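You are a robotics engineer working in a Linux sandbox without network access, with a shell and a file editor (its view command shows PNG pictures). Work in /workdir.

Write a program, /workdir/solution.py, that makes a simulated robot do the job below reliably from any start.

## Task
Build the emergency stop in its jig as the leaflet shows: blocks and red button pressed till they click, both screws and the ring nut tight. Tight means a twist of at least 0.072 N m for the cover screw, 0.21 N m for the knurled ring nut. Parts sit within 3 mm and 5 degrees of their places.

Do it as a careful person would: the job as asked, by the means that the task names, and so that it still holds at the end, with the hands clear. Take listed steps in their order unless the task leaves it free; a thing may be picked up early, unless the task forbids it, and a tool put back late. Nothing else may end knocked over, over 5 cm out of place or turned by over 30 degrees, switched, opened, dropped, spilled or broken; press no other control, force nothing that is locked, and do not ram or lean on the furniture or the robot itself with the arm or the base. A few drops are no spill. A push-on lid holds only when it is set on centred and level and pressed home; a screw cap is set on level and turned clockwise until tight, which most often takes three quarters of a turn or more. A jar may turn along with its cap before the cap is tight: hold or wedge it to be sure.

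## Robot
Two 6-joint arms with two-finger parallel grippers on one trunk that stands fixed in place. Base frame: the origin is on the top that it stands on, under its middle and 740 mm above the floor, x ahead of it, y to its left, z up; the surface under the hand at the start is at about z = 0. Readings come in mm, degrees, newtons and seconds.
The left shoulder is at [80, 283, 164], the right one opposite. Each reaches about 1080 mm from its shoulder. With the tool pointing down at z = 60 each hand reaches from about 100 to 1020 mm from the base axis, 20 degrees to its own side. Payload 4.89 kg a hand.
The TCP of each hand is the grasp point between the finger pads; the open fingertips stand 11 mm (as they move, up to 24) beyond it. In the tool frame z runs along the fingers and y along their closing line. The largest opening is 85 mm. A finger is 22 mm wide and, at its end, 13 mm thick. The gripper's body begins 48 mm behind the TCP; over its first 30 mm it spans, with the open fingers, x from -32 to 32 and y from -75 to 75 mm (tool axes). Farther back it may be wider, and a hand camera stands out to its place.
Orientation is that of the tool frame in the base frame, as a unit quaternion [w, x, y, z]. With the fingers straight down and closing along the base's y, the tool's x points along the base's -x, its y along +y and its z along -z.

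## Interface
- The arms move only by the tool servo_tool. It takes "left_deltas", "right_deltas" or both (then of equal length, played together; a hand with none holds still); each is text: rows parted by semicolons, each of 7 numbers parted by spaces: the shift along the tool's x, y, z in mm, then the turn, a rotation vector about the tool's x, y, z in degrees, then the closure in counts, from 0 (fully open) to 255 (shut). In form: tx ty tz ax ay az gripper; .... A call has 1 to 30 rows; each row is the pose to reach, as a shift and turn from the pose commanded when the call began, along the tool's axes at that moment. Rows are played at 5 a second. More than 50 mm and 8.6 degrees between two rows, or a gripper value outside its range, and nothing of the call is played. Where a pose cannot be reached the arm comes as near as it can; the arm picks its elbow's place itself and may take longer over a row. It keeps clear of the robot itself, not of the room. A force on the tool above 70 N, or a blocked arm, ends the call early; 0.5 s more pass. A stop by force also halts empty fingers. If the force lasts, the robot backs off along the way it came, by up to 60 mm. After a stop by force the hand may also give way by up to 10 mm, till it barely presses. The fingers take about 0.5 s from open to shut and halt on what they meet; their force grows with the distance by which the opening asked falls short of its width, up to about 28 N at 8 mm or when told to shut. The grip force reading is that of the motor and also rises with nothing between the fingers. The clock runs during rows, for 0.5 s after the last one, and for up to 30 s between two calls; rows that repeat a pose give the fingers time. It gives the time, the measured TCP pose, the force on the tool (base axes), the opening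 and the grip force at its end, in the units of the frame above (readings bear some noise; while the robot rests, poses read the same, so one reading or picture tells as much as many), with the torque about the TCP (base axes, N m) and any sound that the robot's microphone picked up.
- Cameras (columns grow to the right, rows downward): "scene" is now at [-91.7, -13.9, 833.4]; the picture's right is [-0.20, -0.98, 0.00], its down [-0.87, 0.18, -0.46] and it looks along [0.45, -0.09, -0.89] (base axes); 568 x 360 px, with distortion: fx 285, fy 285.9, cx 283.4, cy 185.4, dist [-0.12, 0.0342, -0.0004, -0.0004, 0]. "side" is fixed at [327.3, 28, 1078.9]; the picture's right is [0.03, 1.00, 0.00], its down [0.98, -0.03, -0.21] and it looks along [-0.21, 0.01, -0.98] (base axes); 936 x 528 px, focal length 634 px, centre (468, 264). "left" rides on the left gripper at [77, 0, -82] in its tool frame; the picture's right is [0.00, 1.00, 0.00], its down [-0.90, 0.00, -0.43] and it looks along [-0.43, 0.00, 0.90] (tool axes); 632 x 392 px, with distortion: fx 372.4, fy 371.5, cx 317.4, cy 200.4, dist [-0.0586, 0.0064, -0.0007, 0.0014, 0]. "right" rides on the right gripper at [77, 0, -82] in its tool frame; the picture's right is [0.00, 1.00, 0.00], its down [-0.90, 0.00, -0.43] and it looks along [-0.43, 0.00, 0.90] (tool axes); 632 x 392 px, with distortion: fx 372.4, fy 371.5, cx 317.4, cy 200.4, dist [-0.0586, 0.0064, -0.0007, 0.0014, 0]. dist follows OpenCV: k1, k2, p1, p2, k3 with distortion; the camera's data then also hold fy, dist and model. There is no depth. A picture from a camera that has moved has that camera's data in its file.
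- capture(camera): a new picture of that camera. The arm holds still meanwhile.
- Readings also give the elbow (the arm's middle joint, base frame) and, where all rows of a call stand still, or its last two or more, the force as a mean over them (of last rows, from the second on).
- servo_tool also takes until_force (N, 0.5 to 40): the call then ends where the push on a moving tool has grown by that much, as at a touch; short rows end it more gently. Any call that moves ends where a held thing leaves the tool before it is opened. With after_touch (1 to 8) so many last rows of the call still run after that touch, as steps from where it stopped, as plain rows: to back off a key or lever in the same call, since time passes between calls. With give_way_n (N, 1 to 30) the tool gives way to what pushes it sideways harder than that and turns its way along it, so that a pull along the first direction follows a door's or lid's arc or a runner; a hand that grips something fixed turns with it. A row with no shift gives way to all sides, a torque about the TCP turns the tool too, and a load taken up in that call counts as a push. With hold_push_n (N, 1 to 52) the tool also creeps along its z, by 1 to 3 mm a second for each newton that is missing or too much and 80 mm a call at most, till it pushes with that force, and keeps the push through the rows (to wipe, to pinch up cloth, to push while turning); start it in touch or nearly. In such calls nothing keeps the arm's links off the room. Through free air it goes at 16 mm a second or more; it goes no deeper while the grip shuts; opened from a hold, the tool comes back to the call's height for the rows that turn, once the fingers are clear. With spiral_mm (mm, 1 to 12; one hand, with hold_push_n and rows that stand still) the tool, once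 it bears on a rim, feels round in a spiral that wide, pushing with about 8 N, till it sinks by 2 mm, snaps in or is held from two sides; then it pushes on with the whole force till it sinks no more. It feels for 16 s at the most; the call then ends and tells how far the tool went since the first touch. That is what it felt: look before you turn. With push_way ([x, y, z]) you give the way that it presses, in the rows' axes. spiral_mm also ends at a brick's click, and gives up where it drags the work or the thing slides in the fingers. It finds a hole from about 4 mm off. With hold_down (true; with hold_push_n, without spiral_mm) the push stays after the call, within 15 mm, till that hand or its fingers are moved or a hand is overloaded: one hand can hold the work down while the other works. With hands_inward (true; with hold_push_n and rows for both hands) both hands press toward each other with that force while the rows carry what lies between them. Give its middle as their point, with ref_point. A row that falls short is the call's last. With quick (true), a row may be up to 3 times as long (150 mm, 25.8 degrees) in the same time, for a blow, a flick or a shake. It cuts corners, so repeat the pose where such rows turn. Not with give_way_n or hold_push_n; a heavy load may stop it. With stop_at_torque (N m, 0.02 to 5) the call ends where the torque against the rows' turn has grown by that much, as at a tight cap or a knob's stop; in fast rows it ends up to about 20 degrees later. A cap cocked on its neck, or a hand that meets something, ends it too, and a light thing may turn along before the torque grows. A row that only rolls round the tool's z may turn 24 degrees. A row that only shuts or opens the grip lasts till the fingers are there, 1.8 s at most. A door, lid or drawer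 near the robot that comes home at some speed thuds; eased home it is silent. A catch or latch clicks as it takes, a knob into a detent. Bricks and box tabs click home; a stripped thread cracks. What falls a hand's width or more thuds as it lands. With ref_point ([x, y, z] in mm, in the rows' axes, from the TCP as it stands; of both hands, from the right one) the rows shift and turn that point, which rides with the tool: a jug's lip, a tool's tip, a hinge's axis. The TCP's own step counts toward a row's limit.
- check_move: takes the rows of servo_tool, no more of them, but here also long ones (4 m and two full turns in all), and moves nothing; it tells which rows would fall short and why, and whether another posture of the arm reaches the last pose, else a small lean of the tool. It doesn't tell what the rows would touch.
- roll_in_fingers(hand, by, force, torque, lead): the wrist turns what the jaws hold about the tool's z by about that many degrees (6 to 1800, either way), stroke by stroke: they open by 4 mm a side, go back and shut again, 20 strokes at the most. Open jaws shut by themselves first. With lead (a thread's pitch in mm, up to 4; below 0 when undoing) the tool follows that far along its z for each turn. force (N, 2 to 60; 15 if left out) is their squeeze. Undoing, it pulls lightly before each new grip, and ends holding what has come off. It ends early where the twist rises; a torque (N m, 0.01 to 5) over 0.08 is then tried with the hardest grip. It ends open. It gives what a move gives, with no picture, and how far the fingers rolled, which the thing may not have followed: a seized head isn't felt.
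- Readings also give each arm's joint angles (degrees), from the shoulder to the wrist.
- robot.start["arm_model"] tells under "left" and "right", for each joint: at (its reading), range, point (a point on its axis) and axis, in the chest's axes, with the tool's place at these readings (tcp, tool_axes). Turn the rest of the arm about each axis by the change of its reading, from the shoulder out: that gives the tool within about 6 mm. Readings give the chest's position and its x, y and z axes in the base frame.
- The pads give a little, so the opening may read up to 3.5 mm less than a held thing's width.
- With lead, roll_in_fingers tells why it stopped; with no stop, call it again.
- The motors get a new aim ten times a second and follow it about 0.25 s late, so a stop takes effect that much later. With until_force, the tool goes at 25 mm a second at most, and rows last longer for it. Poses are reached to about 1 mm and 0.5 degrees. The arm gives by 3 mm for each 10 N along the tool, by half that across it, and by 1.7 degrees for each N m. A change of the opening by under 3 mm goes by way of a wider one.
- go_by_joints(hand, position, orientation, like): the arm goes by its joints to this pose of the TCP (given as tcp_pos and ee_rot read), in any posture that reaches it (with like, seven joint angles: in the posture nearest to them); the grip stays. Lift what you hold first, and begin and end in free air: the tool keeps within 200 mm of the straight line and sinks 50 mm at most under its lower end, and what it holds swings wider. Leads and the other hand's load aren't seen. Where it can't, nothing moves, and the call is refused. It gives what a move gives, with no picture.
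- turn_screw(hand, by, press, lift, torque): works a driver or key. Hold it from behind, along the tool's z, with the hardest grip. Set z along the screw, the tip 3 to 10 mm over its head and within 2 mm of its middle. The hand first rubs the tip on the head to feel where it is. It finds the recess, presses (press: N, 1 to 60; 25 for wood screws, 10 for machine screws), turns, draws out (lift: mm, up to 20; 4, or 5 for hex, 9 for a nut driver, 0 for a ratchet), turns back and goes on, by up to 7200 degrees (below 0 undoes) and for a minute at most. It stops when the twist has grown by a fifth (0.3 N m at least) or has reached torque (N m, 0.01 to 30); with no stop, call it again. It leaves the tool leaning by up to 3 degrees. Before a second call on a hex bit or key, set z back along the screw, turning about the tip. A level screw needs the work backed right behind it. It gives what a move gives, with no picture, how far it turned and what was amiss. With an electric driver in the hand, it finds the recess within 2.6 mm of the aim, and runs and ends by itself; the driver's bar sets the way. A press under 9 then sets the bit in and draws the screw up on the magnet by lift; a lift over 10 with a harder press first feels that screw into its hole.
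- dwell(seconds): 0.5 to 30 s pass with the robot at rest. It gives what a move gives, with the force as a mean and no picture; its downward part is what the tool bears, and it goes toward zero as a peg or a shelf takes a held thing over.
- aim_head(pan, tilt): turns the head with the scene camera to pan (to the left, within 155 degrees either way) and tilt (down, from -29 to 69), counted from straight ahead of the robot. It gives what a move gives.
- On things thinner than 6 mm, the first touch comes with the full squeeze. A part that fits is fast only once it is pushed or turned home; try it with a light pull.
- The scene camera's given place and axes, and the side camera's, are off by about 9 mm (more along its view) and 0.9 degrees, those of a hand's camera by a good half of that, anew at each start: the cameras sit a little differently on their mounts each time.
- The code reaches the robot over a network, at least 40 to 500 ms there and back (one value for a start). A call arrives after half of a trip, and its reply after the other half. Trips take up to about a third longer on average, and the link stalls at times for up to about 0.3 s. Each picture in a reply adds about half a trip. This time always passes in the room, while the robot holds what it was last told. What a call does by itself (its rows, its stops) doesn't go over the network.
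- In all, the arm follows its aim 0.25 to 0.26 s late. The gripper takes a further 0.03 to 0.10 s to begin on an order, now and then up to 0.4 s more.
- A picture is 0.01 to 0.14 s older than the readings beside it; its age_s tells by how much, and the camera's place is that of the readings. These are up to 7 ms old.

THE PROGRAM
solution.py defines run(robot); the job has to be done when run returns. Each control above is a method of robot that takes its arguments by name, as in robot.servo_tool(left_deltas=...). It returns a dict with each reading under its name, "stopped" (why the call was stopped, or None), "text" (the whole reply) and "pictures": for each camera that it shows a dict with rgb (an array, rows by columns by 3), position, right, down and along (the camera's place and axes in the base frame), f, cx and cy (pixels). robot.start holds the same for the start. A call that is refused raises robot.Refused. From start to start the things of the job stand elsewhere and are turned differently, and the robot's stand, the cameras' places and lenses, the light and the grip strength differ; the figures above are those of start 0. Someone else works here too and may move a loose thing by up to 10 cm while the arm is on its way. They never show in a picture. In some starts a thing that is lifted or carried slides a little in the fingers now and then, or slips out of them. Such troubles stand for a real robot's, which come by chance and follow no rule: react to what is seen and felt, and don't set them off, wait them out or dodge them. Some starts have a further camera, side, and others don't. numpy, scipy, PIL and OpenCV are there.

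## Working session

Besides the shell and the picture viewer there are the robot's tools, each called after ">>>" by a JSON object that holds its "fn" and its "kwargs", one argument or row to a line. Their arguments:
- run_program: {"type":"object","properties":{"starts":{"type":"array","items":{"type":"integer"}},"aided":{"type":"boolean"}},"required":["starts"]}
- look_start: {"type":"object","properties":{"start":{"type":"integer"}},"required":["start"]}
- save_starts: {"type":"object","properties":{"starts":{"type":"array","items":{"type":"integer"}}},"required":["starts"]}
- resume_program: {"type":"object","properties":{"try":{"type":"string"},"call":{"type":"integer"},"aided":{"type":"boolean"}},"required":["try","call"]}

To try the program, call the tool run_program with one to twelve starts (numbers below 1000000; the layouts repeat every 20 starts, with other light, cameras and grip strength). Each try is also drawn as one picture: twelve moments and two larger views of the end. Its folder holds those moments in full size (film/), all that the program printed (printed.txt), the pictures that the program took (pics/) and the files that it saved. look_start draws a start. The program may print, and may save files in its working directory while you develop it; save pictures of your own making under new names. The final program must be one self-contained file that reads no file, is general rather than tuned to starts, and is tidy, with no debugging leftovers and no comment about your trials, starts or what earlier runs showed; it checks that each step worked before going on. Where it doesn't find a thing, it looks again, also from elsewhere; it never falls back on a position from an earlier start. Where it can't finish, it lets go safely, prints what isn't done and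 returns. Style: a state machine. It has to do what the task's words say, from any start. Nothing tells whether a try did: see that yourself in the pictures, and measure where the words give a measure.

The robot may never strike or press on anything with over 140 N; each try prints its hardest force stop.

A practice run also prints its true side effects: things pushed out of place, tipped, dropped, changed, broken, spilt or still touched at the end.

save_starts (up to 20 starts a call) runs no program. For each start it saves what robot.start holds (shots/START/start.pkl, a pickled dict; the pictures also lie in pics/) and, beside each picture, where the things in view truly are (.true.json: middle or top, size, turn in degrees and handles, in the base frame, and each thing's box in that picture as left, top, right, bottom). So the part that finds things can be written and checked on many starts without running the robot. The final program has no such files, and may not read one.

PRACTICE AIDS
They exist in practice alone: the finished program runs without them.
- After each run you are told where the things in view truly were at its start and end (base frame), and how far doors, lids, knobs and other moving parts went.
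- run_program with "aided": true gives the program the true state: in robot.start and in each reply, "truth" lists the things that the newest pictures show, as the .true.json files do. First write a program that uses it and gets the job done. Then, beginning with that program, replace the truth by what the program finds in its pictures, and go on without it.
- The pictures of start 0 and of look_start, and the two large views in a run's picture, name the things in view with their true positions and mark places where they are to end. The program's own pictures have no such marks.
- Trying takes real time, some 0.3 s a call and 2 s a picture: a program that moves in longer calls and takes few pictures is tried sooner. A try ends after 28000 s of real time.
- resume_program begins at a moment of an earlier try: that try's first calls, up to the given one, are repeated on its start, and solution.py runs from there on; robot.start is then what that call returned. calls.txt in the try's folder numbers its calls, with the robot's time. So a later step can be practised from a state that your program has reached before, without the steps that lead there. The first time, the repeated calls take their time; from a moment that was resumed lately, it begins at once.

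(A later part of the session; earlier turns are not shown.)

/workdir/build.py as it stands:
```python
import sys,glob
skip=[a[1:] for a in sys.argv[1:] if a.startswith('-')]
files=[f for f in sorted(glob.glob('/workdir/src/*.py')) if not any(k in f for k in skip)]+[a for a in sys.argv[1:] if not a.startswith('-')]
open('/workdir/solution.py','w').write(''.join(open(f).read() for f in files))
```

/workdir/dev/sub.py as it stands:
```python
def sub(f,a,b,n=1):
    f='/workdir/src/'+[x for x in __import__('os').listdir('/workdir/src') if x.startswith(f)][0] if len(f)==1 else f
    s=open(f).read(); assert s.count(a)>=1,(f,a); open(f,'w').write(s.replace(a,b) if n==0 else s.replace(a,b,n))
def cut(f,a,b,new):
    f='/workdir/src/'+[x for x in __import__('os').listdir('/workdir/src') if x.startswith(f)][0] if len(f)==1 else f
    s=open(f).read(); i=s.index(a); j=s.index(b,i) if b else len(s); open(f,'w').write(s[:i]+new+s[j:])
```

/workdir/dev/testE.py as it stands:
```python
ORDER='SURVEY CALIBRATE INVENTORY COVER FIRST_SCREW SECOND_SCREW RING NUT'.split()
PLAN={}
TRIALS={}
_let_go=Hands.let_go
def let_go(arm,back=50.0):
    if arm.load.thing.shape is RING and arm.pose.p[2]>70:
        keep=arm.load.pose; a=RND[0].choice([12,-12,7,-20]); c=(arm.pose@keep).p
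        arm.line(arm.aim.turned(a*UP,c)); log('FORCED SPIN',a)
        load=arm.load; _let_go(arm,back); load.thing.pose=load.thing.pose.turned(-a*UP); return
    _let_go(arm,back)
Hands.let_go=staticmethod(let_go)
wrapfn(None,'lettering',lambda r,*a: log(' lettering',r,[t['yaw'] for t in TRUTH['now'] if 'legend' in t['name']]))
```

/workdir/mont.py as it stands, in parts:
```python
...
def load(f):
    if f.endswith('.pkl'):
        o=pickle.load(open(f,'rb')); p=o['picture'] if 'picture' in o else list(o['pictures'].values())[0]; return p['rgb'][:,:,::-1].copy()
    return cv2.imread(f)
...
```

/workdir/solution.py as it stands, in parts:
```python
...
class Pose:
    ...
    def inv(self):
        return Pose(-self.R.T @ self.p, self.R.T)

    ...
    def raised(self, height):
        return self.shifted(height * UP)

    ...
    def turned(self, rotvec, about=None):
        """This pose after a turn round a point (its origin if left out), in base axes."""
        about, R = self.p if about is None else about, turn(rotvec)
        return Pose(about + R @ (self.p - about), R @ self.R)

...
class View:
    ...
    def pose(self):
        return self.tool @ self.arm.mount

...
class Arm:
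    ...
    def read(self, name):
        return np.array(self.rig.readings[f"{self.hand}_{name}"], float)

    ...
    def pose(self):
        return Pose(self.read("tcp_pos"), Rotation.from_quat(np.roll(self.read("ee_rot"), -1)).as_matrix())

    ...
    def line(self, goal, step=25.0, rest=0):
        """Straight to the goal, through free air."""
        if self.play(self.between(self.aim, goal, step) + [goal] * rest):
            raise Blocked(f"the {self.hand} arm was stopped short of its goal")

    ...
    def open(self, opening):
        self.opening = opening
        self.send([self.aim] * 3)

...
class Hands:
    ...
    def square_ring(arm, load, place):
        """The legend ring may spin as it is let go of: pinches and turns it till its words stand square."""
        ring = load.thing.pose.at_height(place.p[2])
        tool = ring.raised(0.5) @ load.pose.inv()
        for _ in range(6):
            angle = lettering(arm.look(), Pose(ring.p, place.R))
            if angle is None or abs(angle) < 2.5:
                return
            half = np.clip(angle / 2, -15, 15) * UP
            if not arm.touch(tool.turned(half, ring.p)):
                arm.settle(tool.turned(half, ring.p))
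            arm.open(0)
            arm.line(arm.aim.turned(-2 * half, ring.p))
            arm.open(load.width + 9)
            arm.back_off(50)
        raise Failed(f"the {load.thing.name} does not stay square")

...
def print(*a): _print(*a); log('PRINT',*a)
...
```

>>> {"fn": "run_program", "kwargs": {
  "starts": [0,2,6,11,14,17],
  "aided": true
}}

```text
start 0: the program ran to its end; ended at 290 s after 152 calls; force stops 0; side effects: none; picture: runs/053_start0/film.png
truly, at the start (base frame, mm): switch cover middle [317.0, 147.0, 25.0], turned 95.0 degrees; legend ring middle [158.0, -165.0, 44.0], turned -90.0 degrees; contact block middle [142.0, 218.0, 21.0], turned 6.0 degrees; contact block middle [210.0, -35.0, 21.0], turned 177.0 degrees; terminal block middle [121.0, 266.0, 20.0], turned 94.0 degrees; knurled ring nut middle [147.0, -228.0, 36.0], turned 93.0 degrees; mushroom button middle [95.0, -245.0, 38.0], turned 90.0 degrees; leaflet middle [506.0, 51.0, 133.0], turned -87.0 degrees; cross screwdriver middle [295.0, -153.0, 15.0], turned -75.0 degrees
truly, at the end (base frame, mm): switch cover middle [129.0, 49.0, 55.0], turned 90.0 degrees; legend ring middle [130.0, 49.0, 66.0], turned -90.0 degrees; contact block middle [142.0, 218.0, 21.0], turned 6.0 degrees; contact block middle [210.0, -35.0, 21.0], turned 177.0 degrees; terminal block middle [121.0, 266.0, 20.0], turned 94.0 degrees; cover screw middle [130.0, 99.0, 51.0], turned 121.0 degrees; cover screw middle [130.0, 1.0, 51.0], turned 119.0 degrees; knurled ring nut middle [129.0, 49.0, 78.0], turned -87.0 degrees; mushroom button middle [95.0, -245.0, 38.0], turned 90.0 degrees; switch case middle [130.0, 48.0, 20.0], turned -90.0 degrees; cross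 screwdriver middle [295.0, -153.0, 15.0], turned -75.0 degrees; leaflet middle [506.0, 51.0, 133.0], turned -87.0 degrees
The emergency stop is built.

start 2: the program ran to its end; ended at 296 s after 158 calls; force stops 0; side effects: none; picture: runs/053_start2/film.png
truly, at the start (base frame, mm): switch cover middle [32.0, -181.0, 25.0], turned 91.0 degrees; legend ring middle [142.0, 165.0, 44.0], turned 90.0 degrees; contact block middle [287.0, -156.0, 21.0], turned 77.0 degrees; contact block middle [-49.0, -133.0, 21.0], turned 75.0 degrees; terminal block middle [265.0, -93.0, 20.0], turned -158.0 degrees; cover screw middle [210.0, 150.0, 27.0], turned -90.0 degrees; cover screw middle [210.0, 190.0, 27.0], turned -90.0 degrees; knurled ring nut middle [141.0, 256.0, 36.0], turned -96.0 degrees; mushroom button middle [205.0, 245.0, 38.0], turned -90.0 degrees
truly, at the end (base frame, mm): switch cover middle [170.0, -49.0, 55.0], turned 90.0 degrees; legend ring middle [170.0, -49.0, 66.0], turned 89.0 degrees; contact block middle [287.0, -156.0, 21.0], turned 77.0 degrees; contact block middle [-49.0, -133.0, 21.0], turned 75.0 degrees; terminal block middle [265.0, -93.0, 20.0], turned -158.0 degrees; cover screw middle [170.0, -1.0, 51.0], turned 120.0 degrees; cover screw middle [170.0, -99.0, 51.0], turned 121.0 degrees; knurled ring nut middle [170.0, -49.0, 78.0], turned 114.0 degrees; mushroom button middle [205.0, 245.0, 38.0], turned -90.0 degrees; switch case middle [170.0, -48.0, 20.0], turned 90.0 degrees; cross screwdriver middle [57.0, 198.0, 15.0], turned 78.0 degrees; leaflet middle [-196.0, -12.0, 133.0], turned 90.0 degrees
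The emergency stop is built.

start 6: the program ran to its end; ended at 303 s after 139 calls; force stops 0; side effects: none; picture: runs/053_start6/film.png
truly, at the start (base frame, mm): switch cover middle [268.0, 245.0, 25.0], turned 172.0 degrees; legend ring middle [158.0, -165.0, 44.0], turned -90.0 degrees; contact block middle [226.0, 78.0, 21.0], turned -53.0 degrees; contact block middle [278.0, 158.0, 21.0], turned 64.0 degrees; terminal block middle [302.0, -1.0, 20.0], turned -77.0 degrees; knurled ring nut middle [157.0, -239.0, 36.0], turned 103.0 degrees; mushroom button middle [95.0, -245.0, 38.0], turned 90.0 degrees; leaflet middle [514.0, 145.0, 133.0], turned -77.0 degrees; cross screwdriver middle [253.0, -224.0, 15.0], turned -110.0 degrees; switch case middle [130.0, 49.0, 20.0], turned -90.0 degrees
truly, at the end (base frame, mm): switch cover middle [130.0, 51.0, 55.0], turned -90.0 degrees; legend ring middle [131.0, 52.0, 66.0], turned -89.0 degrees; contact block middle [226.0, 78.0, 21.0], turned -53.0 degrees; contact block middle [278.0, 158.0, 21.0], turned 64.0 degrees; terminal block middle [302.0, -1.0, 20.0], turned -77.0 degrees; cover screw middle [130.0, 1.0, 51.0], turned 121.0 degrees; cover screw middle [130.0, 99.0, 51.0], turned 121.0 degrees; knurled ring nut middle [130.0, 51.0, 78.0], turned -75.0 degrees; mushroom button middle [95.0, -245.0, 38.0], turned 90.0 degrees; switch case middle [130.0, 49.0, 20.0], turned -90.0 degrees; cross screwdriver middle [253.0, -224.0, 15.0], turned -110.0 degrees; leaflet middle [514.0, 145.0, 133.0], turned -77.0 degrees
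The emergency stop is built.

start 11: the program ran to its end; ended at 368 s after 162 calls; force stops 0; side effects: none; picture: runs/053_start11/film.png
truly, at the start (base frame, mm): switch cover middle [306.0, -444.0, 25.0], turned 21.0 degrees; legend ring middle [192.0, 115.0, 44.0], turned 90.0 degrees; contact block middle [83.0, -195.0, 21.0], turned -59.0 degrees; contact block middle [179.0, -215.0, 21.0], turned 24.0 degrees; terminal block middle [58.0, -111.0, 20.0], turned -163.0 degrees; knurled ring nut middle [196.0, 195.0, 36.0], turned -89.0 degrees; mushroom button middle [255.0, 195.0, 38.0], turned -90.0 degrees; switch case middle [220.0, -99.0, 20.0], turned 90.0 degrees
truly, at the end (base frame, mm): switch cover middle [220.0, -99.0, 55.0], turned -90.0 degrees; legend ring middle [219.0, -99.0, 66.0], turned 88.0 degrees; contact block middle [83.0, -195.0, 21.0], turned -59.0 degrees; contact block middle [179.0, -215.0, 21.0], turned 24.0 degrees; terminal block middle [58.0, -111.0, 20.0], turned -163.0 degrees; cover screw middle [220.0, -51.0, 51.0], turned 121.0 degrees; cover screw middle [220.0, -149.0, 51.0], turned 120.0 degrees; knurled ring nut middle [220.0, -99.0, 78.0], turned 61.0 degrees; mushroom button middle [255.0, 195.0, 38.0], turned -90.0 degrees; switch case middle [220.0, -98.0, 20.0], turned 90.0 degrees; cross screwdriver middle [99.0, 131.0, 15.0], turned 89.0 degrees; leaflet middle [-170.0, -179.0, 133.0], turned 89.0 degrees
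The emergency stop is built.

start 14: the program ran to its end; ended at 268 s after 128 calls; force stops 0; side effects: none; picture: runs/053_start14/film.png
truly, at the start (base frame, mm): switch cover middle [271.0, 350.0, 25.0], turned -1.0 degrees; legend ring middle [158.0, -65.0, 44.0], turned -90.0 degrees; contact block middle [280.0, 128.0, 21.0], turned -174.0 degrees; contact block middle [-4.0, 159.0, 21.0], turned 168.0 degrees; terminal block middle [24.0, 259.0, 20.0], turned -56.0 degrees; knurled ring nut middle [161.0, -132.0, 36.0], turned 89.0 degrees; mushroom button middle [95.0, -145.0, 38.0], turned 90.0 degrees; leaflet middle [449.0, 42.0, 133.0], turned -82.0 degrees; cross screwdriver middle [246.0, -111.0, 15.0], turned -81.0 degrees; switch case middle [130.0, 149.0, 20.0], turned -90.0 degrees
truly, at the end (base frame, mm): switch cover middle [130.0, 150.0, 55.0], turned 91.0 degrees; legend ring middle [130.0, 150.0, 66.0], turned -89.0 degrees; contact block middle [280.0, 128.0, 21.0], turned -174.0 degrees; contact block middle [-4.0, 159.0, 21.0], turned 168.0 degrees; terminal block middle [24.0, 259.0, 20.0], turned -56.0 degrees; cover screw middle [130.0, 101.0, 51.0], turned -29.0 degrees; cover screw middle [130.0, 199.0, 51.0], turned 121.0 degrees; knurled ring nut middle [130.0, 150.0, 78.0], turned 120.0 degrees; mushroom button middle [95.0, -145.0, 38.0], turned 90.0 degrees; switch case middle [130.0, 149.0, 20.0], turned -90.0 degrees; cross screwdriver middle [246.0, -111.0, 15.0], turned -81.0 degrees; leaflet middle [449.0, 42.0, 133.0], turned -82.0 degrees
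The emergency stop is built.

start 17: the program ran to its end; ended at 303 s after 139 calls; force stops 0; side effects: none; picture: runs/053_start17/film.png
truly, at the start (base frame, mm): switch cover middle [267.0, -263.0, 25.0], turned -63.0 degrees; legend ring middle [142.0, 165.0, 44.0], turned 90.0 degrees; contact block middle [315.0, -386.0, 21.0], turned 92.0 degrees; contact block middle [105.0, -292.0, 21.0], turned 167.0 degrees; terminal block middle [84.0, -178.0, 20.0], turned 117.0 degrees; knurled ring nut middle [146.0, 248.0, 36.0], turned 27.0 degrees; mushroom button middle [205.0, 245.0, 38.0], turned -90.0 degrees; switch case middle [170.0, -49.0, 20.0], turned 90.0 degrees
truly, at the end (base frame, mm): switch cover middle [170.0, -50.0, 55.0], turned -90.0 degrees; legend ring middle [171.0, -50.0, 66.0], turned 89.0 degrees; contact block middle [315.0, -386.0, 21.0], turned 92.0 degrees; contact block middle [105.0, -292.0, 21.0], turned 167.0 degrees; terminal block middle [84.0, -178.0, 20.0], turned 117.0 degrees; cover screw middle [170.0, -1.0, 51.0], turned 150.0 degrees; cover screw middle [170.0, -99.0, 51.0], turned -90.0 degrees; knurled ring nut middle [170.0, -50.0, 78.0], turned 27.0 degrees; mushroom button middle [205.0, 245.0, 38.0], turned -90.0 degrees; switch case middle [170.0, -49.0, 20.0], turned 90.0 degrees; cross screwdriver middle [23.0, 206.0, 15.0], turned 63.0 degrees; leaflet middle [-189.0, 82.0, 133.0], turned 94.0 degrees
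The emergency stop is built.
```

```bash
cd /workdir; for s in 0 2 6 11 14 17; do echo "== $s: $(sed -n '/FORCED SPIN/,/STEP NUT/p' runs/053_start$s/log.txt | grep -E 'FORCED|lettering|height' | cut -c1-60 | sed -E 's/([0-9]\.[0-9])[0-9]+/\1/' | tr '\n' ';')"; done; for s in 0 6 11; do sed -n '/FORCED SPIN/,/STEP NUT/p' runs/053_start$s/log.txt | grep servo | sed 's/  */ /g' | cut -c1-140; echo; done
```

```text
== 0: FORCED SPIN -12; lettering -12.9 [-102.0]; lettering -11.2 [-101.0]; lettering 0.8 [-90.0]; height -0.7 a0.8;
== 2: FORCED SPIN -12; lettering -13.2 [77.0]; lettering 0.2 [90.0]; height -0.6 a0.8;
== 6: FORCED SPIN 7; lettering 7.2 [-82.0]; lettering 0.9 [-89.0]; height -0.3 a0.8;
== 11: FORCED SPIN 12; lettering 12.1 [101.0]; lettering -0.7 [88.0]; height 0.1 a0.5; height -0.8 a0.7;
== 14: FORCED SPIN 12; lettering 11.7 [-78.0]; lettering 0.0 [-90.0]; height 0.0 a0.9;
== 17: FORCED SPIN 7; lettering 7.6 [97.0]; lettering -1.5 [89.0]; height -0.4 a0.9;
 #110 t227 servo l n3 [130.1 51. 84.9] y77 l1.0 F[0.8 0.2 0.2] w62.9 g0 
 #111 t228 servo l n2 [130.6 49. 134.8] y77 l1.0 F[-0.2 -0.7 -0.9] w62.9 g0 
 #113 t231 servo l n13 [129.9 52.7 84.2] y83 l1.3 F[0.4 0. 0.2] w62.9 g0 {'until_force': 3.0} 
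 #114 t232 servo l n1 [130.7 51.4 85.3] y83 l1.3 F[ 1.3 -0.9 -0.1] w62.9 g0 
 #115 t233 servo l n3 [133.2 50.3 90.9] y83 l1.3 F[ 4.8 -1.1 15.7] w36.8 g27 
 #116 t234 servo l n2 [134.2 51.5 91.1] y95 l0.7 F[ 7. 5.3 16.5] w35.8 g25 
 #117 t236 servo l n3 [134.6 51.7 91.2] y95 l0.7 F[-0.2 -0.7 0.1] w62.8 g0 
 #118 t238 servo l n3 [130.9 52.6 135.5] y96 l1.1 F[ 0. -0.7 -0.5] w62.8 g0 
 #120 t241 servo l n13 [130.2 51.4 82.6] y84 l1.1 F[ 0.5 -0.3 0.1] w62.8 g0 {'until_force': 3.0} 
 #121 t242 servo l n1 [130.6 51.5 84.9] y84 l1.0 F[-0.2 -0.8 -0.1] w62.8 g0 
 #122 t243 servo l n3 [130.6 51.4 84.9] y84 l1.1 F[ 0.6 -0.2 0.6] w53.5 g28 
 #123 t244 servo l n2 [130.7 51.5 85. ] y95 l0.9 F[ 0.1 -0.8 -1.3] w53.5 g28 
 #124 t246 servo l n3 [130.7 51.5 84.9] y95 l0.8 F[ 0. 0.9 -1.2] w62.7 g0 
 #125 t246 servo l n2 [131.1 50.7 135.9] y95 l0.8 F[0.2 0.3 1.5] w62.7 g0 

 #111 t257 servo l n3 [131.2 50.8 84.8] y98 l1.1 F[-0.4 0.5 -0.4] w62.9 g0 
 #112 t258 servo l n3 [131.3 51.7 134.9] y98 l1.2 F[-0.1 -0.1 -0.3] w62.9 g0 
 #114 t262 servo l n13 [131.3 50.8 83.1] y95 l1.1 F[-0.5 -0.2 0.2] w62.9 g0 {'until_force': 3.0} 
 #115 t263 servo l n3 [131.8 50.9 84.7] y94 l1.2 F[ 0.2 -0.6 3.2] w54.0 g30 
 #116 t264 servo l n1 [131.8 51. 84.6] y87 l0.9 F[-0.7 0.1 3.2] w54.0 g31 
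 #117 t266 servo l n3 [131.6 51.2 83.5] y87 l1.0 F[ 0.2 -0.2 0.2] w62.9 g0 
 #118 t267 servo l n2 [132.5 51.6 133.6] y87 l0.9 F[-0.3 0. -0.3] w62.9 g0 

 #128 t310 servo r n3 [218.1 -98.4 85.7] y109 l0.6 F[ 0.2 0.4 -0.1] w63.7 g0 
 #129 t312 servo r n2 [216.2 -97.3 134.4] y109 l0.4 F[-0.5 -0.3 0.4] w63.7 g0 
 #131 t316 servo r n13 [220.9 -98.5 83.2] y103 l0.7 F[-1.2 1.2 -0.4] w63.7 g0 {'until_force': 3.0} 
 #132 t317 servo r n1 [219. -98.2 84.2] y103 l0.7 F[-0.3 -0.4 -0.1] w63.7 g0 
 #133 t318 servo r n1 [218.8 -98. 85.3] y103 l0.7 F[-1. -0.4 -1.3] w63.7 g0 
 #134 t319 servo r n1 [218. -97.9 85.2] y103 l0.7 F[ 0.8 -0.6 -0.2] w63.7 g0 
 #135 t321 servo r n3 [218.1 -97.8 85.5] y103 l0.6 F[-1.7 -0.6 2.9] w53.9 g31 
 #136 t322 servo r n2 [218. -98.4 85.5] y90 l0.4 F[3.5 0.8 3. ] w53.9 g31 
 #137 t324 servo r n3 [218.1 -98.4 85.5] y90 l0.3 F[-0.3 -0.2 -1. ] w62.9 g0 
 #138 t325 servo r n2 [219.1 -98.4 135.4] y90 l0.3 F[ 0.1 -0.7 -0.5] w62.9 g0 
 #141 t328 servo r n3 [228.7 -90.6 147.2] y90 l0.2 F[-0.7 -0.1 0.3] w85.1 g0 
```

```bash
cd /workdir; python3 - <<'E'
exec(open('/workdir/dev/sub.py').read())
sub('h','tool = ring.raised(0.5) @ load.pose.inv()','tool = ring @ load.pose.inv()')
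sub('h','''            arm.line(arm.aim.turned(-2 * half, ring.p))
''','''            if abs(arm.width - load.width) < 4:
                arm.line(arm.aim.turned(-2 * half, ring.p))
''')
E
python3 build.py dev/harness.py dev/droptest.py dev/testE.py; python3 -c "import ast;ast.parse(open('solution.py').read())"
```

```text
(no output)
```

>>> {"fn": "run_program", "kwargs": {
  "starts": [0,5,9,12],
  "aided": true
}}

```text
start 0: the program ran to its end; ended at 273 s after 146 calls; force stops 0; side effects: none; picture: runs/054_start0/film.png
truly, at the start (base frame, mm): switch cover middle [317.0, 147.0, 25.0], turned 95.0 degrees; legend ring middle [158.0, -165.0, 44.0], turned -90.0 degrees; contact block middle [142.0, 218.0, 21.0], turned 6.0 degrees; contact block middle [210.0, -35.0, 21.0], turned 177.0 degrees; terminal block middle [121.0, 266.0, 20.0], turned 94.0 degrees; knurled ring nut middle [147.0, -228.0, 36.0], turned 93.0 degrees; mushroom button middle [95.0, -245.0, 38.0], turned 90.0 degrees; leaflet middle [506.0, 51.0, 133.0], turned -87.0 degrees; cross screwdriver middle [295.0, -153.0, 15.0], turned -75.0 degrees
truly, at the end (base frame, mm): switch cover middle [131.0, 50.0, 55.0], turned 90.0 degrees; legend ring middle [132.0, 51.0, 66.0], turned -91.0 degrees; contact block middle [142.0, 218.0, 21.0], turned 6.0 degrees; contact block middle [210.0, -35.0, 21.0], turned 177.0 degrees; terminal block middle [121.0, 266.0, 20.0], turned 94.0 degrees; cover screw middle [130.0, 1.0, 51.0], turned 120.0 degrees; knurled ring nut middle [131.0, 50.0, 78.0], turned 122.0 degrees; mushroom button middle [95.0, -245.0, 38.0], turned 90.0 degrees; switch case middle [130.0, 49.0, 20.0], turned -90.0 degrees; cross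 screwdriver middle [295.0, -153.0, 15.0], turned -75.0 degrees; leaflet middle [506.0, 51.0, 133.0], turned -87.0 degrees
The emergency stop is built.

start 5: the program ran to its end; ended at 295 s after 138 calls; force stops 0; side effects: none; picture: runs/054_start5/film.png
truly, at the start (base frame, mm): switch cover middle [262.0, -1.0, 25.0], turned -163.0 degrees; legend ring middle [158.0, -165.0, 44.0], turned -90.0 degrees; contact block middle [211.0, 183.0, 21.0], turned 140.0 degrees; contact block middle [237.0, 118.0, 21.0], turned -125.0 degrees; terminal block middle [136.0, 287.0, 20.0], turned 73.0 degrees; knurled ring nut middle [161.0, -240.0, 36.0], turned 100.0 degrees; mushroom button middle [95.0, -245.0, 38.0], turned 90.0 degrees; leaflet middle [509.0, 141.0, 133.0], turned -88.0 degrees; cross screwdriver middle [365.0, -138.0, 15.0], turned -85.0 degrees
truly, at the end (base frame, mm): switch cover middle [131.0, 50.0, 55.0], turned -90.0 degrees; legend ring middle [132.0, 50.0, 66.0], turned -91.0 degrees; contact block middle [211.0, 183.0, 21.0], turned 140.0 degrees; contact block middle [237.0, 118.0, 21.0], turned -125.0 degrees; terminal block middle [136.0, 287.0, 20.0], turned 73.0 degrees; cover screw middle [130.0, 1.0, 51.0], turned 122.0 degrees; cover screw middle [130.0, 99.0, 51.0], turned 129.0 degrees; knurled ring nut middle [131.0, 50.0, 78.0], turned -79.0 degrees; mushroom button middle [95.0, -245.0, 38.0], turned 90.0 degrees; switch case middle [130.0, 48.0, 20.0], turned -90.0 degrees; cross screwdriver middle [365.0, -138.0, 15.0], turned -85.0 degrees; leaflet middle [509.0, 141.0, 133.0], turned -88.0 degrees
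The emergency stop is built.

start 9: the program ran to its end; ended at 310 s after 154 calls; force stops 0; side effects: none; picture: runs/054_start9/film.png
truly, at the start (base frame, mm): switch cover middle [253.0, 82.0, 25.0], turned -176.0 degrees; legend ring middle [158.0, -165.0, 44.0], turned -90.0 degrees; contact block middle [170.0, -72.0, 21.0], turned 49.0 degrees; contact block middle [210.0, 144.0, 21.0], turned -85.0 degrees; terminal block middle [132.0, 257.0, 20.0], turned 60.0 degrees; knurled ring nut middle [148.0, -249.0, 36.0], turned 96.0 degrees; mushroom button middle [95.0, -245.0, 38.0], turned 90.0 degrees; leaflet middle [517.0, 28.0, 133.0], turned -77.0 degrees; cross screwdriver middle [290.0, -219.0, 15.0], turned -64.0 degrees
truly, at the end (base frame, mm): switch cover middle [130.0, 49.0, 55.0], turned 90.0 degrees; legend ring middle [131.0, 48.0, 66.0], turned -90.0 degrees; contact block middle [170.0, -72.0, 21.0], turned 49.0 degrees; contact block middle [210.0, 144.0, 21.0], turned -85.0 degrees; terminal block middle [132.0, 257.0, 20.0], turned 60.0 degrees; cover screw middle [130.0, 99.0, 51.0], turned 126.0 degrees; cover screw middle [130.0, 1.0, 51.0], turned 158.0 degrees; knurled ring nut middle [130.0, 49.0, 78.0], turned -24.0 degrees; mushroom button middle [95.0, -245.0, 38.0], turned 90.0 degrees; switch case middle [130.0, 48.0, 20.0], turned -90.0 degrees; cross screwdriver middle [290.0, -219.0, 15.0], turned -64.0 degrees; leaflet middle [517.0, 28.0, 133.0], turned -77.0 degrees
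The emergency stop is built.

start 12: the program ran to its end; ended at 310 s after 150 calls; force stops 0; side effects: none; picture: runs/054_start12/film.png
truly, at the start (base frame, mm): switch cover middle [234.0, 420.0, 25.0], turned -156.0 degrees; legend ring middle [158.0, -165.0, 44.0], turned -90.0 degrees; contact block middle [227.0, 179.0, 21.0], turned -34.0 degrees; contact block middle [-6.0, 283.0, 21.0], turned 9.0 degrees; terminal block middle [93.0, 201.0, 20.0], turned -178.0 degrees; cover screw middle [90.0, -150.0, 27.0], turned 90.0 degrees; cover screw middle [90.0, -190.0, 27.0], turned 90.0 degrees; knurled ring nut middle [164.0, -254.0, 36.0], turned -58.0 degrees; mushroom button middle [95.0, -245.0, 38.0], turned 90.0 degrees; leaflet middle [477.0, 12.0, 133.0], turned -87.0 degrees; cross screwdriver middle [253.0, -75.0, 15.0], turned -101.0 degrees; switch case middle [130.0, 49.0, 20.0], turned -90.0 degrees
truly, at the end (base frame, mm): switch cover middle [131.0, 50.0, 55.0], turned 90.0 degrees; legend ring middle [131.0, 50.0, 66.0], turned -90.0 degrees; contact block middle [227.0, 179.0, 21.0], turned -34.0 degrees; contact block middle [-6.0, 283.0, 21.0], turned 9.0 degrees; terminal block middle [93.0, 201.0, 20.0], turned -178.0 degrees; cover screw middle [130.0, 1.0, 51.0], turned 121.0 degrees; cover screw middle [130.0, 99.0, 51.0], turned 105.0 degrees; knurled ring nut middle [131.0, 50.0, 78.0], turned 111.0 degrees; mushroom button middle [95.0, -245.0, 38.0], turned 90.0 degrees; switch case middle [130.0, 48.0, 20.0], turned -90.0 degrees; cross screwdriver middle [253.0, -75.0, 15.0], turned -101.0 degrees; leaflet middle [477.0, 12.0, 133.0], turned -87.0 degrees
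The emergency stop is built.
```

```bash
cd /workdir; python3 build.py; python3 - <<'E'
import ast,re
s=open('solution.py').read(); ast.parse(s)
print('long',[i+1 for i,l in enumerate(s.split('\n')) if len(l)>120],'blank3',len(re.findall(r'\n\n\n\n',s)))
E
diff keep/solution_052.py solution.py; grep -c -i -E "truth|pickle|harness" solution.py; cp solution.py keep/solution_055.py
```

```text
long [] blank3 0
2022a2023,2041
>     @staticmethod
>     def square_ring(arm, load, place):
>         """The legend ring may spin as it is let go of: pinches and turns it till its words stand square."""
>         ring = load.thing.pose.at_height(place.p[2])
>         tool = ring @ load.pose.inv()
>         for _ in range(6):
>             angle = lettering(arm.look(), Pose(ring.p, place.R))
>             if angle is None or abs(angle) < 2.5:
>                 return
>             half = np.clip(angle / 2, -15, 15) * UP
>             if not arm.touch(tool.turned(half, ring.p)):
>                 arm.settle(tool.turned(half, ring.p))
>             arm.open(0)
>             if abs(arm.width - load.width) < 4:
>                 arm.line(arm.aim.turned(-2 * half, ring.p))
>             arm.open(load.width + 9)
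>             arm.back_off(50)
>         raise Failed(f"the {load.thing.name} does not stay square")
> 
2499c2518,2520
<         succeeds(self.hands.let_go, arm)
---
>         load = arm.load
>         if succeeds(self.hands.let_go, arm) and part.shape is RING:
>             self.hands.square_ring(arm, load, self.case.pose @ seat.pose)
0
```

>>> {"fn": "run_program", "kwargs": {
  "starts": [248,249,250,251,252,253,254,255,256,257,258,259]
}}

```text
start 248: the program ran to its end; ended at 1177 s after 424 calls; force stops 0; side effects: none; picture: runs/055_start248/film.png
truly, at the start (base frame, mm): switch cover middle [85.0, -219.0, 25.0], turned 134.0 degrees; legend ring middle [142.0, 165.0, 44.0], turned 90.0 degrees; contact block middle [192.0, -266.0, 21.0], turned -154.0 degrees; contact block middle [253.0, -245.0, 21.0], turned -23.0 degrees; terminal block middle [268.0, -116.0, 20.0], turned 136.0 degrees; cover screw middle [210.0, 150.0, 27.0], turned -90.0 degrees; cover screw middle [210.0, 190.0, 27.0], turned -90.0 degrees; knurled ring nut middle [152.0, 226.0, 36.0], turned -90.0 degrees; mushroom button middle [205.0, 245.0, 38.0], turned -90.0 degrees
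truly, at the end (base frame, mm): switch cover middle [170.0, -50.0, 55.0], turned 90.0 degrees; legend ring middle [170.0, -49.0, 66.0], turned 89.0 degrees; contact block middle [170.0, -41.0, 31.0], turned -90.0 degrees; contact block middle [170.0, -59.0, 31.0], turned 90.0 degrees; terminal block middle [170.0, -19.0, 30.0], turned -90.0 degrees; cover screw middle [170.0, -1.0, 46.0], turned 91.0 degrees; cover screw middle [170.0, -99.0, 46.0], turned 103.0 degrees; knurled ring nut middle [170.0, -50.0, 73.0], turned 107.0 degrees; mushroom button middle [170.0, -50.0, 85.0], turned -90.0 degrees; switch case middle [170.0, -48.0, 20.0], turned 90.0 degrees; cross screwdriver middle [39.0, 222.0, 12.0], turned 73.0 degrees; leaflet middle [-177.0, -96.0, 133.0], turned 90.0 degrees
The emergency stop is built.

start 249: the program ran to its end; ended at 1264 s after 505 calls; force stops 0; side effects: none; picture: runs/055_start249/film.png
truly, at the start (base frame, mm): switch cover middle [253.0, 81.0, 25.0], turned -176.0 degrees; legend ring middle [158.0, -165.0, 44.0], turned -90.0 degrees; contact block middle [170.0, -72.0, 21.0], turned 49.0 degrees; contact block middle [210.0, 144.0, 21.0], turned -85.0 degrees; terminal block middle [132.0, 257.0, 20.0], turned 60.0 degrees; cover screw middle [90.0, -150.0, 27.0], turned 90.0 degrees; cover screw middle [90.0, -190.0, 27.0], turned 90.0 degrees; knurled ring nut middle [148.0, -249.0, 36.0], turned 96.0 degrees; mushroom button middle [95.0, -245.0, 38.0], turned 90.0 degrees; leaflet middle [517.0, 28.0, 133.0], turned -77.0 degrees
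truly, at the end (base frame, mm): switch cover middle [130.0, 50.0, 55.0], turned -89.0 degrees; legend ring middle [130.0, 50.0, 66.0], turned -90.0 degrees; contact block middle [130.0, 41.0, 31.0], turned -90.0 degrees; contact block middle [130.0, 59.0, 31.0], turned 91.0 degrees; terminal block middle [130.0, 19.0, 30.0], turned -89.0 degrees; cover screw middle [130.0, 1.0, 46.0], turned 106.0 degrees; cover screw middle [130.0, 99.0, 46.0], turned 96.0 degrees; knurled ring nut middle [130.0, 50.0, 73.0], turned -5.0 degrees; mushroom button middle [130.0, 50.0, 85.0], turned 90.0 degrees; switch case middle [130.0, 49.0, 20.0], turned -90.0 degrees; cross screwdriver middle [292.0, -224.0, 8.0], turned -65.0 degrees; leaflet middle [517.0, 28.0, 133.0], turned -77.0 degrees
The emergency stop is built.

start 250: the program ran to its end; ended at 1223 s after 411 calls; force stops 0; side effects: none; picture: runs/055_start250/film.png
truly, at the start (base frame, mm): switch cover middle [290.0, 55.0, 25.0], turned -61.0 degrees; legend ring middle [158.0, -165.0, 44.0], turned -90.0 degrees; contact block middle [217.0, 163.0, 21.0], turned -89.0 degrees; contact block middle [248.0, 226.0, 21.0], turned 6.0 degrees; terminal block middle [110.0, 195.0, 20.0], turned -63.0 degrees; knurled ring nut middle [155.0, -231.0, 36.0], turned 117.0 degrees; mushroom button middle [95.0, -245.0, 38.0], turned 90.0 degrees; leaflet middle [516.0, -10.0, 133.0], turned -99.0 degrees; cross screwdriver middle [322.0, -133.0, 15.0], turned -76.0 degrees
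truly, at the end (base frame, mm): switch cover middle [131.0, 50.0, 55.0], turned -90.0 degrees; legend ring middle [131.0, 50.0, 66.0], turned -90.0 degrees; contact block middle [130.0, 59.0, 31.0], turned 90.0 degrees; contact block middle [130.0, 41.0, 31.0], turned -90.0 degrees; terminal block middle [130.0, 19.0, 30.0], turned 90.0 degrees; cover screw middle [130.0, 99.0, 46.0], turned 109.0 degrees; cover screw middle [130.0, 1.0, 46.0], turned 112.0 degrees; knurled ring nut middle [131.0, 50.0, 73.0], turned -76.0 degrees; mushroom button middle [131.0, 50.0, 85.0], turned 91.0 degrees; switch case middle [130.0, 49.0, 20.0], turned -90.0 degrees; cross screwdriver middle [322.0, -133.0, 13.0], turned -75.0 degrees; leaflet middle [516.0, -10.0, 133.0], turned -99.0 degrees
The emergency stop is built.

start 251: the program ran to its end; ended at 1209 s after 470 calls; force stops 0; side effects: none; picture: runs/055_start251/film.png
truly, at the start (base frame, mm): switch cover middle [306.0, -444.0, 25.0], turned 21.0 degrees; legend ring middle [192.0, 115.0, 44.0], turned 90.0 degrees; contact block middle [83.0, -195.0, 21.0], turned -59.0 degrees; contact block middle [179.0, -215.0, 21.0], turned 24.0 degrees; terminal block middle [58.0, -111.0, 20.0], turned -163.0 degrees; knurled ring nut middle [196.0, 195.0, 36.0], turned -89.0 degrees; mushroom button middle [255.0, 195.0, 38.0], turned -90.0 degrees; switch case middle [220.0, -99.0, 20.0], turned 90.0 degrees
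truly, at the end (base frame, mm): switch cover middle [220.0, -100.0, 55.0], turned 90.0 degrees; legend ring middle [221.0, -99.0, 66.0], turned 90.0 degrees; contact block middle [220.0, -109.0, 31.0], turned 90.0 degrees; contact block middle [220.0, -91.0, 31.0], turned 90.0 degrees; terminal block middle [220.0, -69.0, 30.0], turned -89.0 degrees; cover screw middle [220.0, -51.0, 46.0], turned 99.0 degrees; cover screw middle [220.0, -149.0, 46.0], turned -84.0 degrees; knurled ring nut middle [220.0, -100.0, 73.0], turned -99.0 degrees; mushroom button middle [220.0, -100.0, 85.0], turned -89.0 degrees; switch case middle [220.0, -99.0, 20.0], turned 90.0 degrees; cross screwdriver middle [98.0, 134.0, 8.0], turned 87.0 degrees; leaflet middle [-171.0, -179.0, 133.0], turned 89.0 degrees
Trouble with setting in the second screw: the second screw has left the right hand
The emergency stop is built.

start 252: the program ran to its end; ended at 1227 s after 453 calls; force stops 0; side effects: none; picture: runs/055_start252/film.png
truly, at the start (base frame, mm): switch cover middle [234.0, 420.0, 25.0], turned -156.0 degrees; legend ring middle [158.0, -165.0, 44.0], turned -90.0 degrees; contact block middle [227.0, 179.0, 21.0], turned -34.0 degrees; contact block middle [-6.0, 283.0, 21.0], turned 9.0 degrees; terminal block middle [93.0, 201.0, 20.0], turned -178.0 degrees; knurled ring nut middle [164.0, -254.0, 36.0], turned -58.0 degrees; mushroom button middle [95.0, -245.0, 38.0], turned 90.0 degrees; leaflet middle [477.0, 12.0, 133.0], turned -87.0 degrees; cross screwdriver middle [253.0, -75.0, 15.0], turned -101.0 degrees; switch case middle [130.0, 49.0, 20.0], turned -90.0 degrees
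truly, at the end (base frame, mm): switch cover middle [130.0, 50.0, 55.0], turned 90.0 degrees; legend ring middle [130.0, 51.0, 66.0], turned -89.0 degrees; contact block middle [130.0, 59.0, 31.0], turned -90.0 degrees; contact block middle [130.0, 41.0, 31.0], turned -90.0 degrees; terminal block middle [130.0, 19.0, 30.0], turned -89.0 degrees; cover screw middle [130.0, 1.0, 46.0], turned 102.0 degrees; cover screw middle [130.0, 99.0, 46.0], turned 107.0 degrees; knurled ring nut middle [130.0, 50.0, 73.0], turned 108.0 degrees; mushroom button middle [130.0, 50.0, 85.0], turned 91.0 degrees; switch case middle [130.0, 49.0, 20.0], turned -90.0 degrees; cross screwdriver middle [254.0, -77.0, 13.0], turned -98.0 degrees; leaflet middle [477.0, 12.0, 133.0], turned -87.0 degrees
The emergency stop is built.

start 253: the program ran to its end; ended at 260 s after 112 calls; force stops 0; side effects: none; picture: runs/055_start253/film.png
truly, at the start (base frame, mm): switch cover middle [291.0, 141.0, 25.0], turned 133.0 degrees; legend ring middle [158.0, -165.0, 44.0], turned -90.0 degrees; contact block middle [218.0, -35.0, 21.0], turned 118.0 degrees; contact block middle [64.0, 241.0, 21.0], turned -150.0 degrees; terminal block middle [46.0, 185.0, 20.0], turned 37.0 degrees; cover screw middle [90.0, -150.0, 27.0], turned 90.0 degrees; knurled ring nut middle [153.0, -226.0, 36.0], turned 95.0 degrees; mushroom button middle [95.0, -245.0, 38.0], turned 90.0 degrees; leaflet middle [523.0, 16.0, 133.0], turned -85.0 degrees
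truly, at the end (base frame, mm): switch cover middle [291.0, 141.0, 25.0], turned 133.0 degrees; legend ring middle [158.0, -165.0, 44.0], turned -90.0 degrees; contact block middle [218.0, -35.0, 21.0], turned 118.0 degrees; contact block middle [64.0, 241.0, 21.0], turned -150.0 degrees; terminal block middle [46.0, 185.0, 20.0], turned 37.0 degrees; cover screw middle [90.0, -150.0, 27.0], turned 90.0 degrees; cover screw middle [90.0, -190.0, 27.0], turned 90.0 degrees; knurled ring nut middle [153.0, -226.0, 36.0], turned 95.0 degrees; mushroom button middle [95.0, -245.0, 38.0], turned 90.0 degrees; cross screwdriver middle [279.0, -126.0, 15.0], turned -83.0 degrees; switch case middle [130.0, 49.0, 20.0], turned -90.0 degrees
Trouble with calibrating the hand cameras: the left camera's views of the jig do not agree
Trouble with calibrating the hand cameras: the left camera's views of the jig do not agree
Trouble with calibrating the hand cameras: the left camera's views of the jig do not agree
Trouble with calibrating the hand cameras: the left camera's views of the jig do not agree
Trouble with calibrating the hand cameras: the left camera's views of the jig do not agree
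Not done: calibrating the hand cameras, finding the parts, the first contact block, the second contact block, the terminal block, pressing the blocks home, the cover, setting in the first screw, running the first screw down, setting in the second screw, running the second screw down, tightening the first screw, tightening the second screw, putting the screwdriver back, the legend ring, setting on the ring nut, tightening the ring nut, the red button, the last look at the switch.

start 254: the program ran to its end; ended at 1229 s after 534 calls; force stops 0; side effects: none; picture: runs/055_start254/film.png
truly, at the start (base frame, mm): switch cover middle [271.0, 350.0, 25.0], turned -1.0 degrees; legend ring middle [158.0, -65.0, 44.0], turned -90.0 degrees; contact block middle [280.0, 128.0, 21.0], turned -174.0 degrees; contact block middle [-4.0, 159.0, 21.0], turned 168.0 degrees; terminal block middle [24.0, 259.0, 20.0], turned -56.0 degrees; knurled ring nut middle [161.0, -132.0, 36.0], turned 89.0 degrees; mushroom button middle [95.0, -145.0, 38.0], turned 90.0 degrees; leaflet middle [449.0, 42.0, 133.0], turned -82.0 degrees; cross screwdriver middle [246.0, -111.0, 15.0], turned -81.0 degrees; switch case middle [130.0, 149.0, 20.0], turned -90.0 degrees
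truly, at the end (base frame, mm): switch cover middle [131.0, 150.0, 55.0], turned 90.0 degrees; legend ring middle [131.0, 150.0, 66.0], turned -90.0 degrees; contact block middle [130.0, 141.0, 31.0], turned 90.0 degrees; contact block middle [130.0, 159.0, 31.0], turned -91.0 degrees; terminal block middle [130.0, 119.0, 30.0], turned -90.0 degrees; cover screw middle [130.0, 199.0, 46.0], turned 107.0 degrees; cover screw middle [130.0, 101.0, 46.0], turned 107.0 degrees; knurled ring nut middle [131.0, 150.0, 73.0], turned 102.0 degrees; mushroom button middle [131.0, 150.0, 85.0], turned 91.0 degrees; switch case middle [130.0, 148.0, 20.0], turned -90.0 degrees; leaflet middle [449.0, 42.0, 133.0], turned -82.0 degrees; cross screwdriver middle [249.0, -113.0, 13.0], turned -80.0 degrees
Trouble with the first contact block: the first contact block has left the right hand
Trouble with the second contact block: the second contact block has left the left hand
The emergency stop is built.

start 255: the program ran to its end; ended at 1229 s after 510 calls; force stops 0; side effects: none; picture: runs/055_start255/film.png
truly, at the start (base frame, mm): switch cover middle [98.0, 230.0, 25.0], turned -22.0 degrees; legend ring middle [158.0, -165.0, 44.0], turned -90.0 degrees; contact block middle [232.0, -23.0, 21.0], turned 145.0 degrees; contact block middle [228.0, 194.0, 21.0], turned 27.0 degrees; terminal block middle [226.0, 47.0, 20.0], turned 173.0 degrees; knurled ring nut middle [160.0, -238.0, 36.0], turned -9.0 degrees; mushroom button middle [95.0, -245.0, 38.0], turned 90.0 degrees; leaflet middle [481.0, 126.0, 133.0], turned -98.0 degrees; cross screwdriver middle [266.0, -199.0, 15.0], turned -99.0 degrees
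truly, at the end (base frame, mm): switch cover middle [130.0, 51.0, 55.0], turned -90.0 degrees; legend ring middle [130.0, 50.0, 66.0], turned -91.0 degrees; contact block middle [130.0, 59.0, 31.0], turned 90.0 degrees; contact block middle [130.0, 41.0, 31.0], turned -90.0 degrees; terminal block middle [130.0, 19.0, 30.0], turned 90.0 degrees; cover screw middle [130.0, 1.0, 46.0], turned 102.0 degrees; cover screw middle [130.0, 99.0, 46.0], turned 101.0 degrees; knurled ring nut middle [130.0, 51.0, 73.0], turned -170.0 degrees; mushroom button middle [130.0, 51.0, 85.0], turned 91.0 degrees; switch case middle [130.0, 49.0, 20.0], turned -90.0 degrees; cross screwdriver middle [265.0, -203.0, 13.0], turned -99.0 degrees; leaflet middle [481.0, 126.0, 133.0], turned -98.0 degrees
The emergency stop is built.

start 256: the program ran to its end; ended at 1376 s after 592 calls; force stops 0; side effects: none; picture: runs/055_start256/film.png
truly, at the start (base frame, mm): switch cover middle [90.0, -115.0, 25.0], turned 49.0 degrees; legend ring middle [192.0, 215.0, 44.0], turned 90.0 degrees; contact block middle [253.0, -402.0, 21.0], turned -58.0 degrees; contact block middle [317.0, -174.0, 21.0], turned 114.0 degrees; terminal block middle [218.0, 97.0, 20.0], turned 54.0 degrees; knurled ring nut middle [188.0, 280.0, 36.0], turned -126.0 degrees; mushroom button middle [255.0, 295.0, 38.0], turned -90.0 degrees
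truly, at the end (base frame, mm): switch cover middle [220.0, 0.0, 55.0], turned 90.0 degrees; legend ring middle [220.0, 0.0, 66.0], turned 89.0 degrees; contact block middle [220.0, 9.0, 31.0], turned -90.0 degrees; contact block middle [220.0, -9.0, 31.0], turned -90.0 degrees; terminal block middle [220.0, 31.0, 30.0], turned 90.0 degrees; cover screw middle [220.0, 49.0, 46.0], turned 107.0 degrees; cover screw middle [220.0, -49.0, 46.0], turned 98.0 degrees; knurled ring nut middle [220.0, 0.0, 73.0], turned 96.0 degrees; mushroom button middle [220.0, 0.0, 85.0], turned -90.0 degrees; switch case middle [220.0, 2.0, 20.0], turned 90.0 degrees; cross screwdriver middle [81.0, 242.0, 15.0], turned 70.0 degrees; leaflet middle [-174.0, 49.0, 133.0], turned 86.0 degrees
Trouble with tightening the first screw: the screwdriver has left the right hand
Trouble with tightening the first screw: the screwdriver has left the right hand
The emergency stop is built.

start 257: the program ran to its end; ended at 1351 s after 505 calls; force stops 0; side effects: none; picture: runs/055_start257/film.png
truly, at the start (base frame, mm): switch cover middle [267.0, -263.0, 25.0], turned -63.0 degrees; legend ring middle [142.0, 165.0, 44.0], turned 90.0 degrees; contact block middle [315.0, -386.0, 21.0], turned 92.0 degrees; contact block middle [105.0, -292.0, 21.0], turned 167.0 degrees; terminal block middle [84.0, -178.0, 20.0], turned 117.0 degrees; cover screw middle [210.0, 150.0, 27.0], turned -90.0 degrees; cover screw middle [210.0, 190.0, 27.0], turned -90.0 degrees; knurled ring nut middle [146.0, 248.0, 36.0], turned 27.0 degrees; mushroom button middle [205.0, 245.0, 38.0], turned -90.0 degrees
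truly, at the end (base frame, mm): switch cover middle [170.0, -50.0, 55.0], turned -90.0 degrees; legend ring middle [170.0, -50.0, 66.0], turned 91.0 degrees; contact block middle [170.0, -41.0, 31.0], turned -89.0 degrees; contact block middle [170.0, -59.0, 31.0], turned 90.0 degrees; terminal block middle [170.0, -19.0, 30.0], turned -90.0 degrees; cover screw middle [170.0, -1.0, 46.0], turned 105.0 degrees; cover screw middle [170.0, -99.0, 46.0], turned 112.0 degrees; knurled ring nut middle [170.0, -50.0, 73.0], turned -132.0 degrees; mushroom button middle [170.0, -50.0, 85.0], turned -97.0 degrees; switch case middle [170.0, -48.0, 20.0], turned 90.0 degrees; cross screwdriver middle [22.0, 204.0, 15.0], turned 63.0 degrees; leaflet middle [-189.0, 82.0, 133.0], turned 94.0 degrees
The emergency stop is built.

start 258: the program ran to its end; ended at 1205 s after 464 calls; force stops 0; side effects: none; picture: runs/055_start258/film.png
truly, at the start (base frame, mm): switch cover middle [263.0, 54.0, 25.0], turned 52.0 degrees; legend ring middle [158.0, -165.0, 44.0], turned -90.0 degrees; contact block middle [62.0, 242.0, 21.0], turned 28.0 degrees; contact block middle [218.0, 215.0, 21.0], turned -34.0 degrees; terminal block middle [31.0, 87.0, 20.0], turned 19.0 degrees; knurled ring nut middle [154.0, -241.0, 36.0], turned 73.0 degrees; mushroom button middle [95.0, -245.0, 38.0], turned 90.0 degrees; leaflet middle [517.0, 54.0, 133.0], turned -87.0 degrees; cross screwdriver middle [307.0, -180.0, 15.0], turned -55.0 degrees
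truly, at the end (base frame, mm): switch cover middle [130.0, 50.0, 55.0], turned -90.0 degrees; legend ring middle [130.0, 50.0, 66.0], turned -91.0 degrees; contact block middle [130.0, 41.0, 31.0], turned -90.0 degrees; contact block middle [130.0, 59.0, 31.0], turned 90.0 degrees; terminal block middle [130.0, 19.0, 30.0], turned 91.0 degrees; cover screw middle [130.0, 99.0, 46.0], turned 108.0 degrees; cover screw middle [130.0, 1.0, 46.0], turned 106.0 degrees; knurled ring nut middle [130.0, 50.0, 73.0], turned -150.0 degrees; mushroom button middle [130.0, 50.0, 85.0], turned 90.0 degrees; switch case middle [130.0, 49.0, 20.0], turned -90.0 degrees; cross screwdriver middle [309.0, -184.0, 8.0], turned -55.0 degrees; leaflet middle [517.0, 54.0, 133.0], turned -87.0 degrees
The emergency stop is built.

start 259: the program ran to its end; ended at 1199 s after 482 calls; force stops 0; side effects: none; picture: runs/055_start259/film.png
truly, at the start (base frame, mm): switch cover middle [161.0, 244.0, 25.0], turned -97.0 degrees; legend ring middle [158.0, -165.0, 44.0], turned -90.0 degrees; contact block middle [334.0, 222.0, 21.0], turned 28.0 degrees; contact block middle [234.0, 153.0, 21.0], turned -123.0 degrees; terminal block middle [270.0, 2.0, 20.0], turned -40.0 degrees; cover screw middle [90.0, -150.0, 27.0], turned 90.0 degrees; cover screw middle [90.0, -190.0, 27.0], turned 90.0 degrees; knurled ring nut middle [155.0, -238.0, 36.0], turned 91.0 degrees; mushroom button middle [95.0, -245.0, 38.0], turned 90.0 degrees; leaflet middle [512.0, 101.0, 133.0], turned -82.0 degrees; cross screwdriver middle [237.0, -174.0, 15.0], turned -99.0 degrees
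truly, at the end (base frame, mm): switch cover middle [131.0, 50.0, 55.0], turned -90.0 degrees; legend ring middle [130.0, 51.0, 66.0], turned -91.0 degrees; contact block middle [130.0, 41.0, 31.0], turned -90.0 degrees; contact block middle [130.0, 59.0, 31.0], turned 90.0 degrees; terminal block middle [130.0, 19.0, 30.0], turned -90.0 degrees; cover screw middle [130.0, 1.0, 46.0], turned 110.0 degrees; cover screw middle [130.0, 99.0, 46.0], turned 107.0 degrees; knurled ring nut middle [131.0, 50.0, 73.0], turned -131.0 degrees; mushroom button middle [131.0, 50.0, 85.0], turned 91.0 degrees; switch case middle [130.0, 49.0, 20.0], turned -90.0 degrees; cross screwdriver middle [239.0, -178.0, 13.0], turned -96.0 degrees; leaflet middle [512.0, 101.0, 133.0], turned -82.0 degrees
The emergency stop is built.
```

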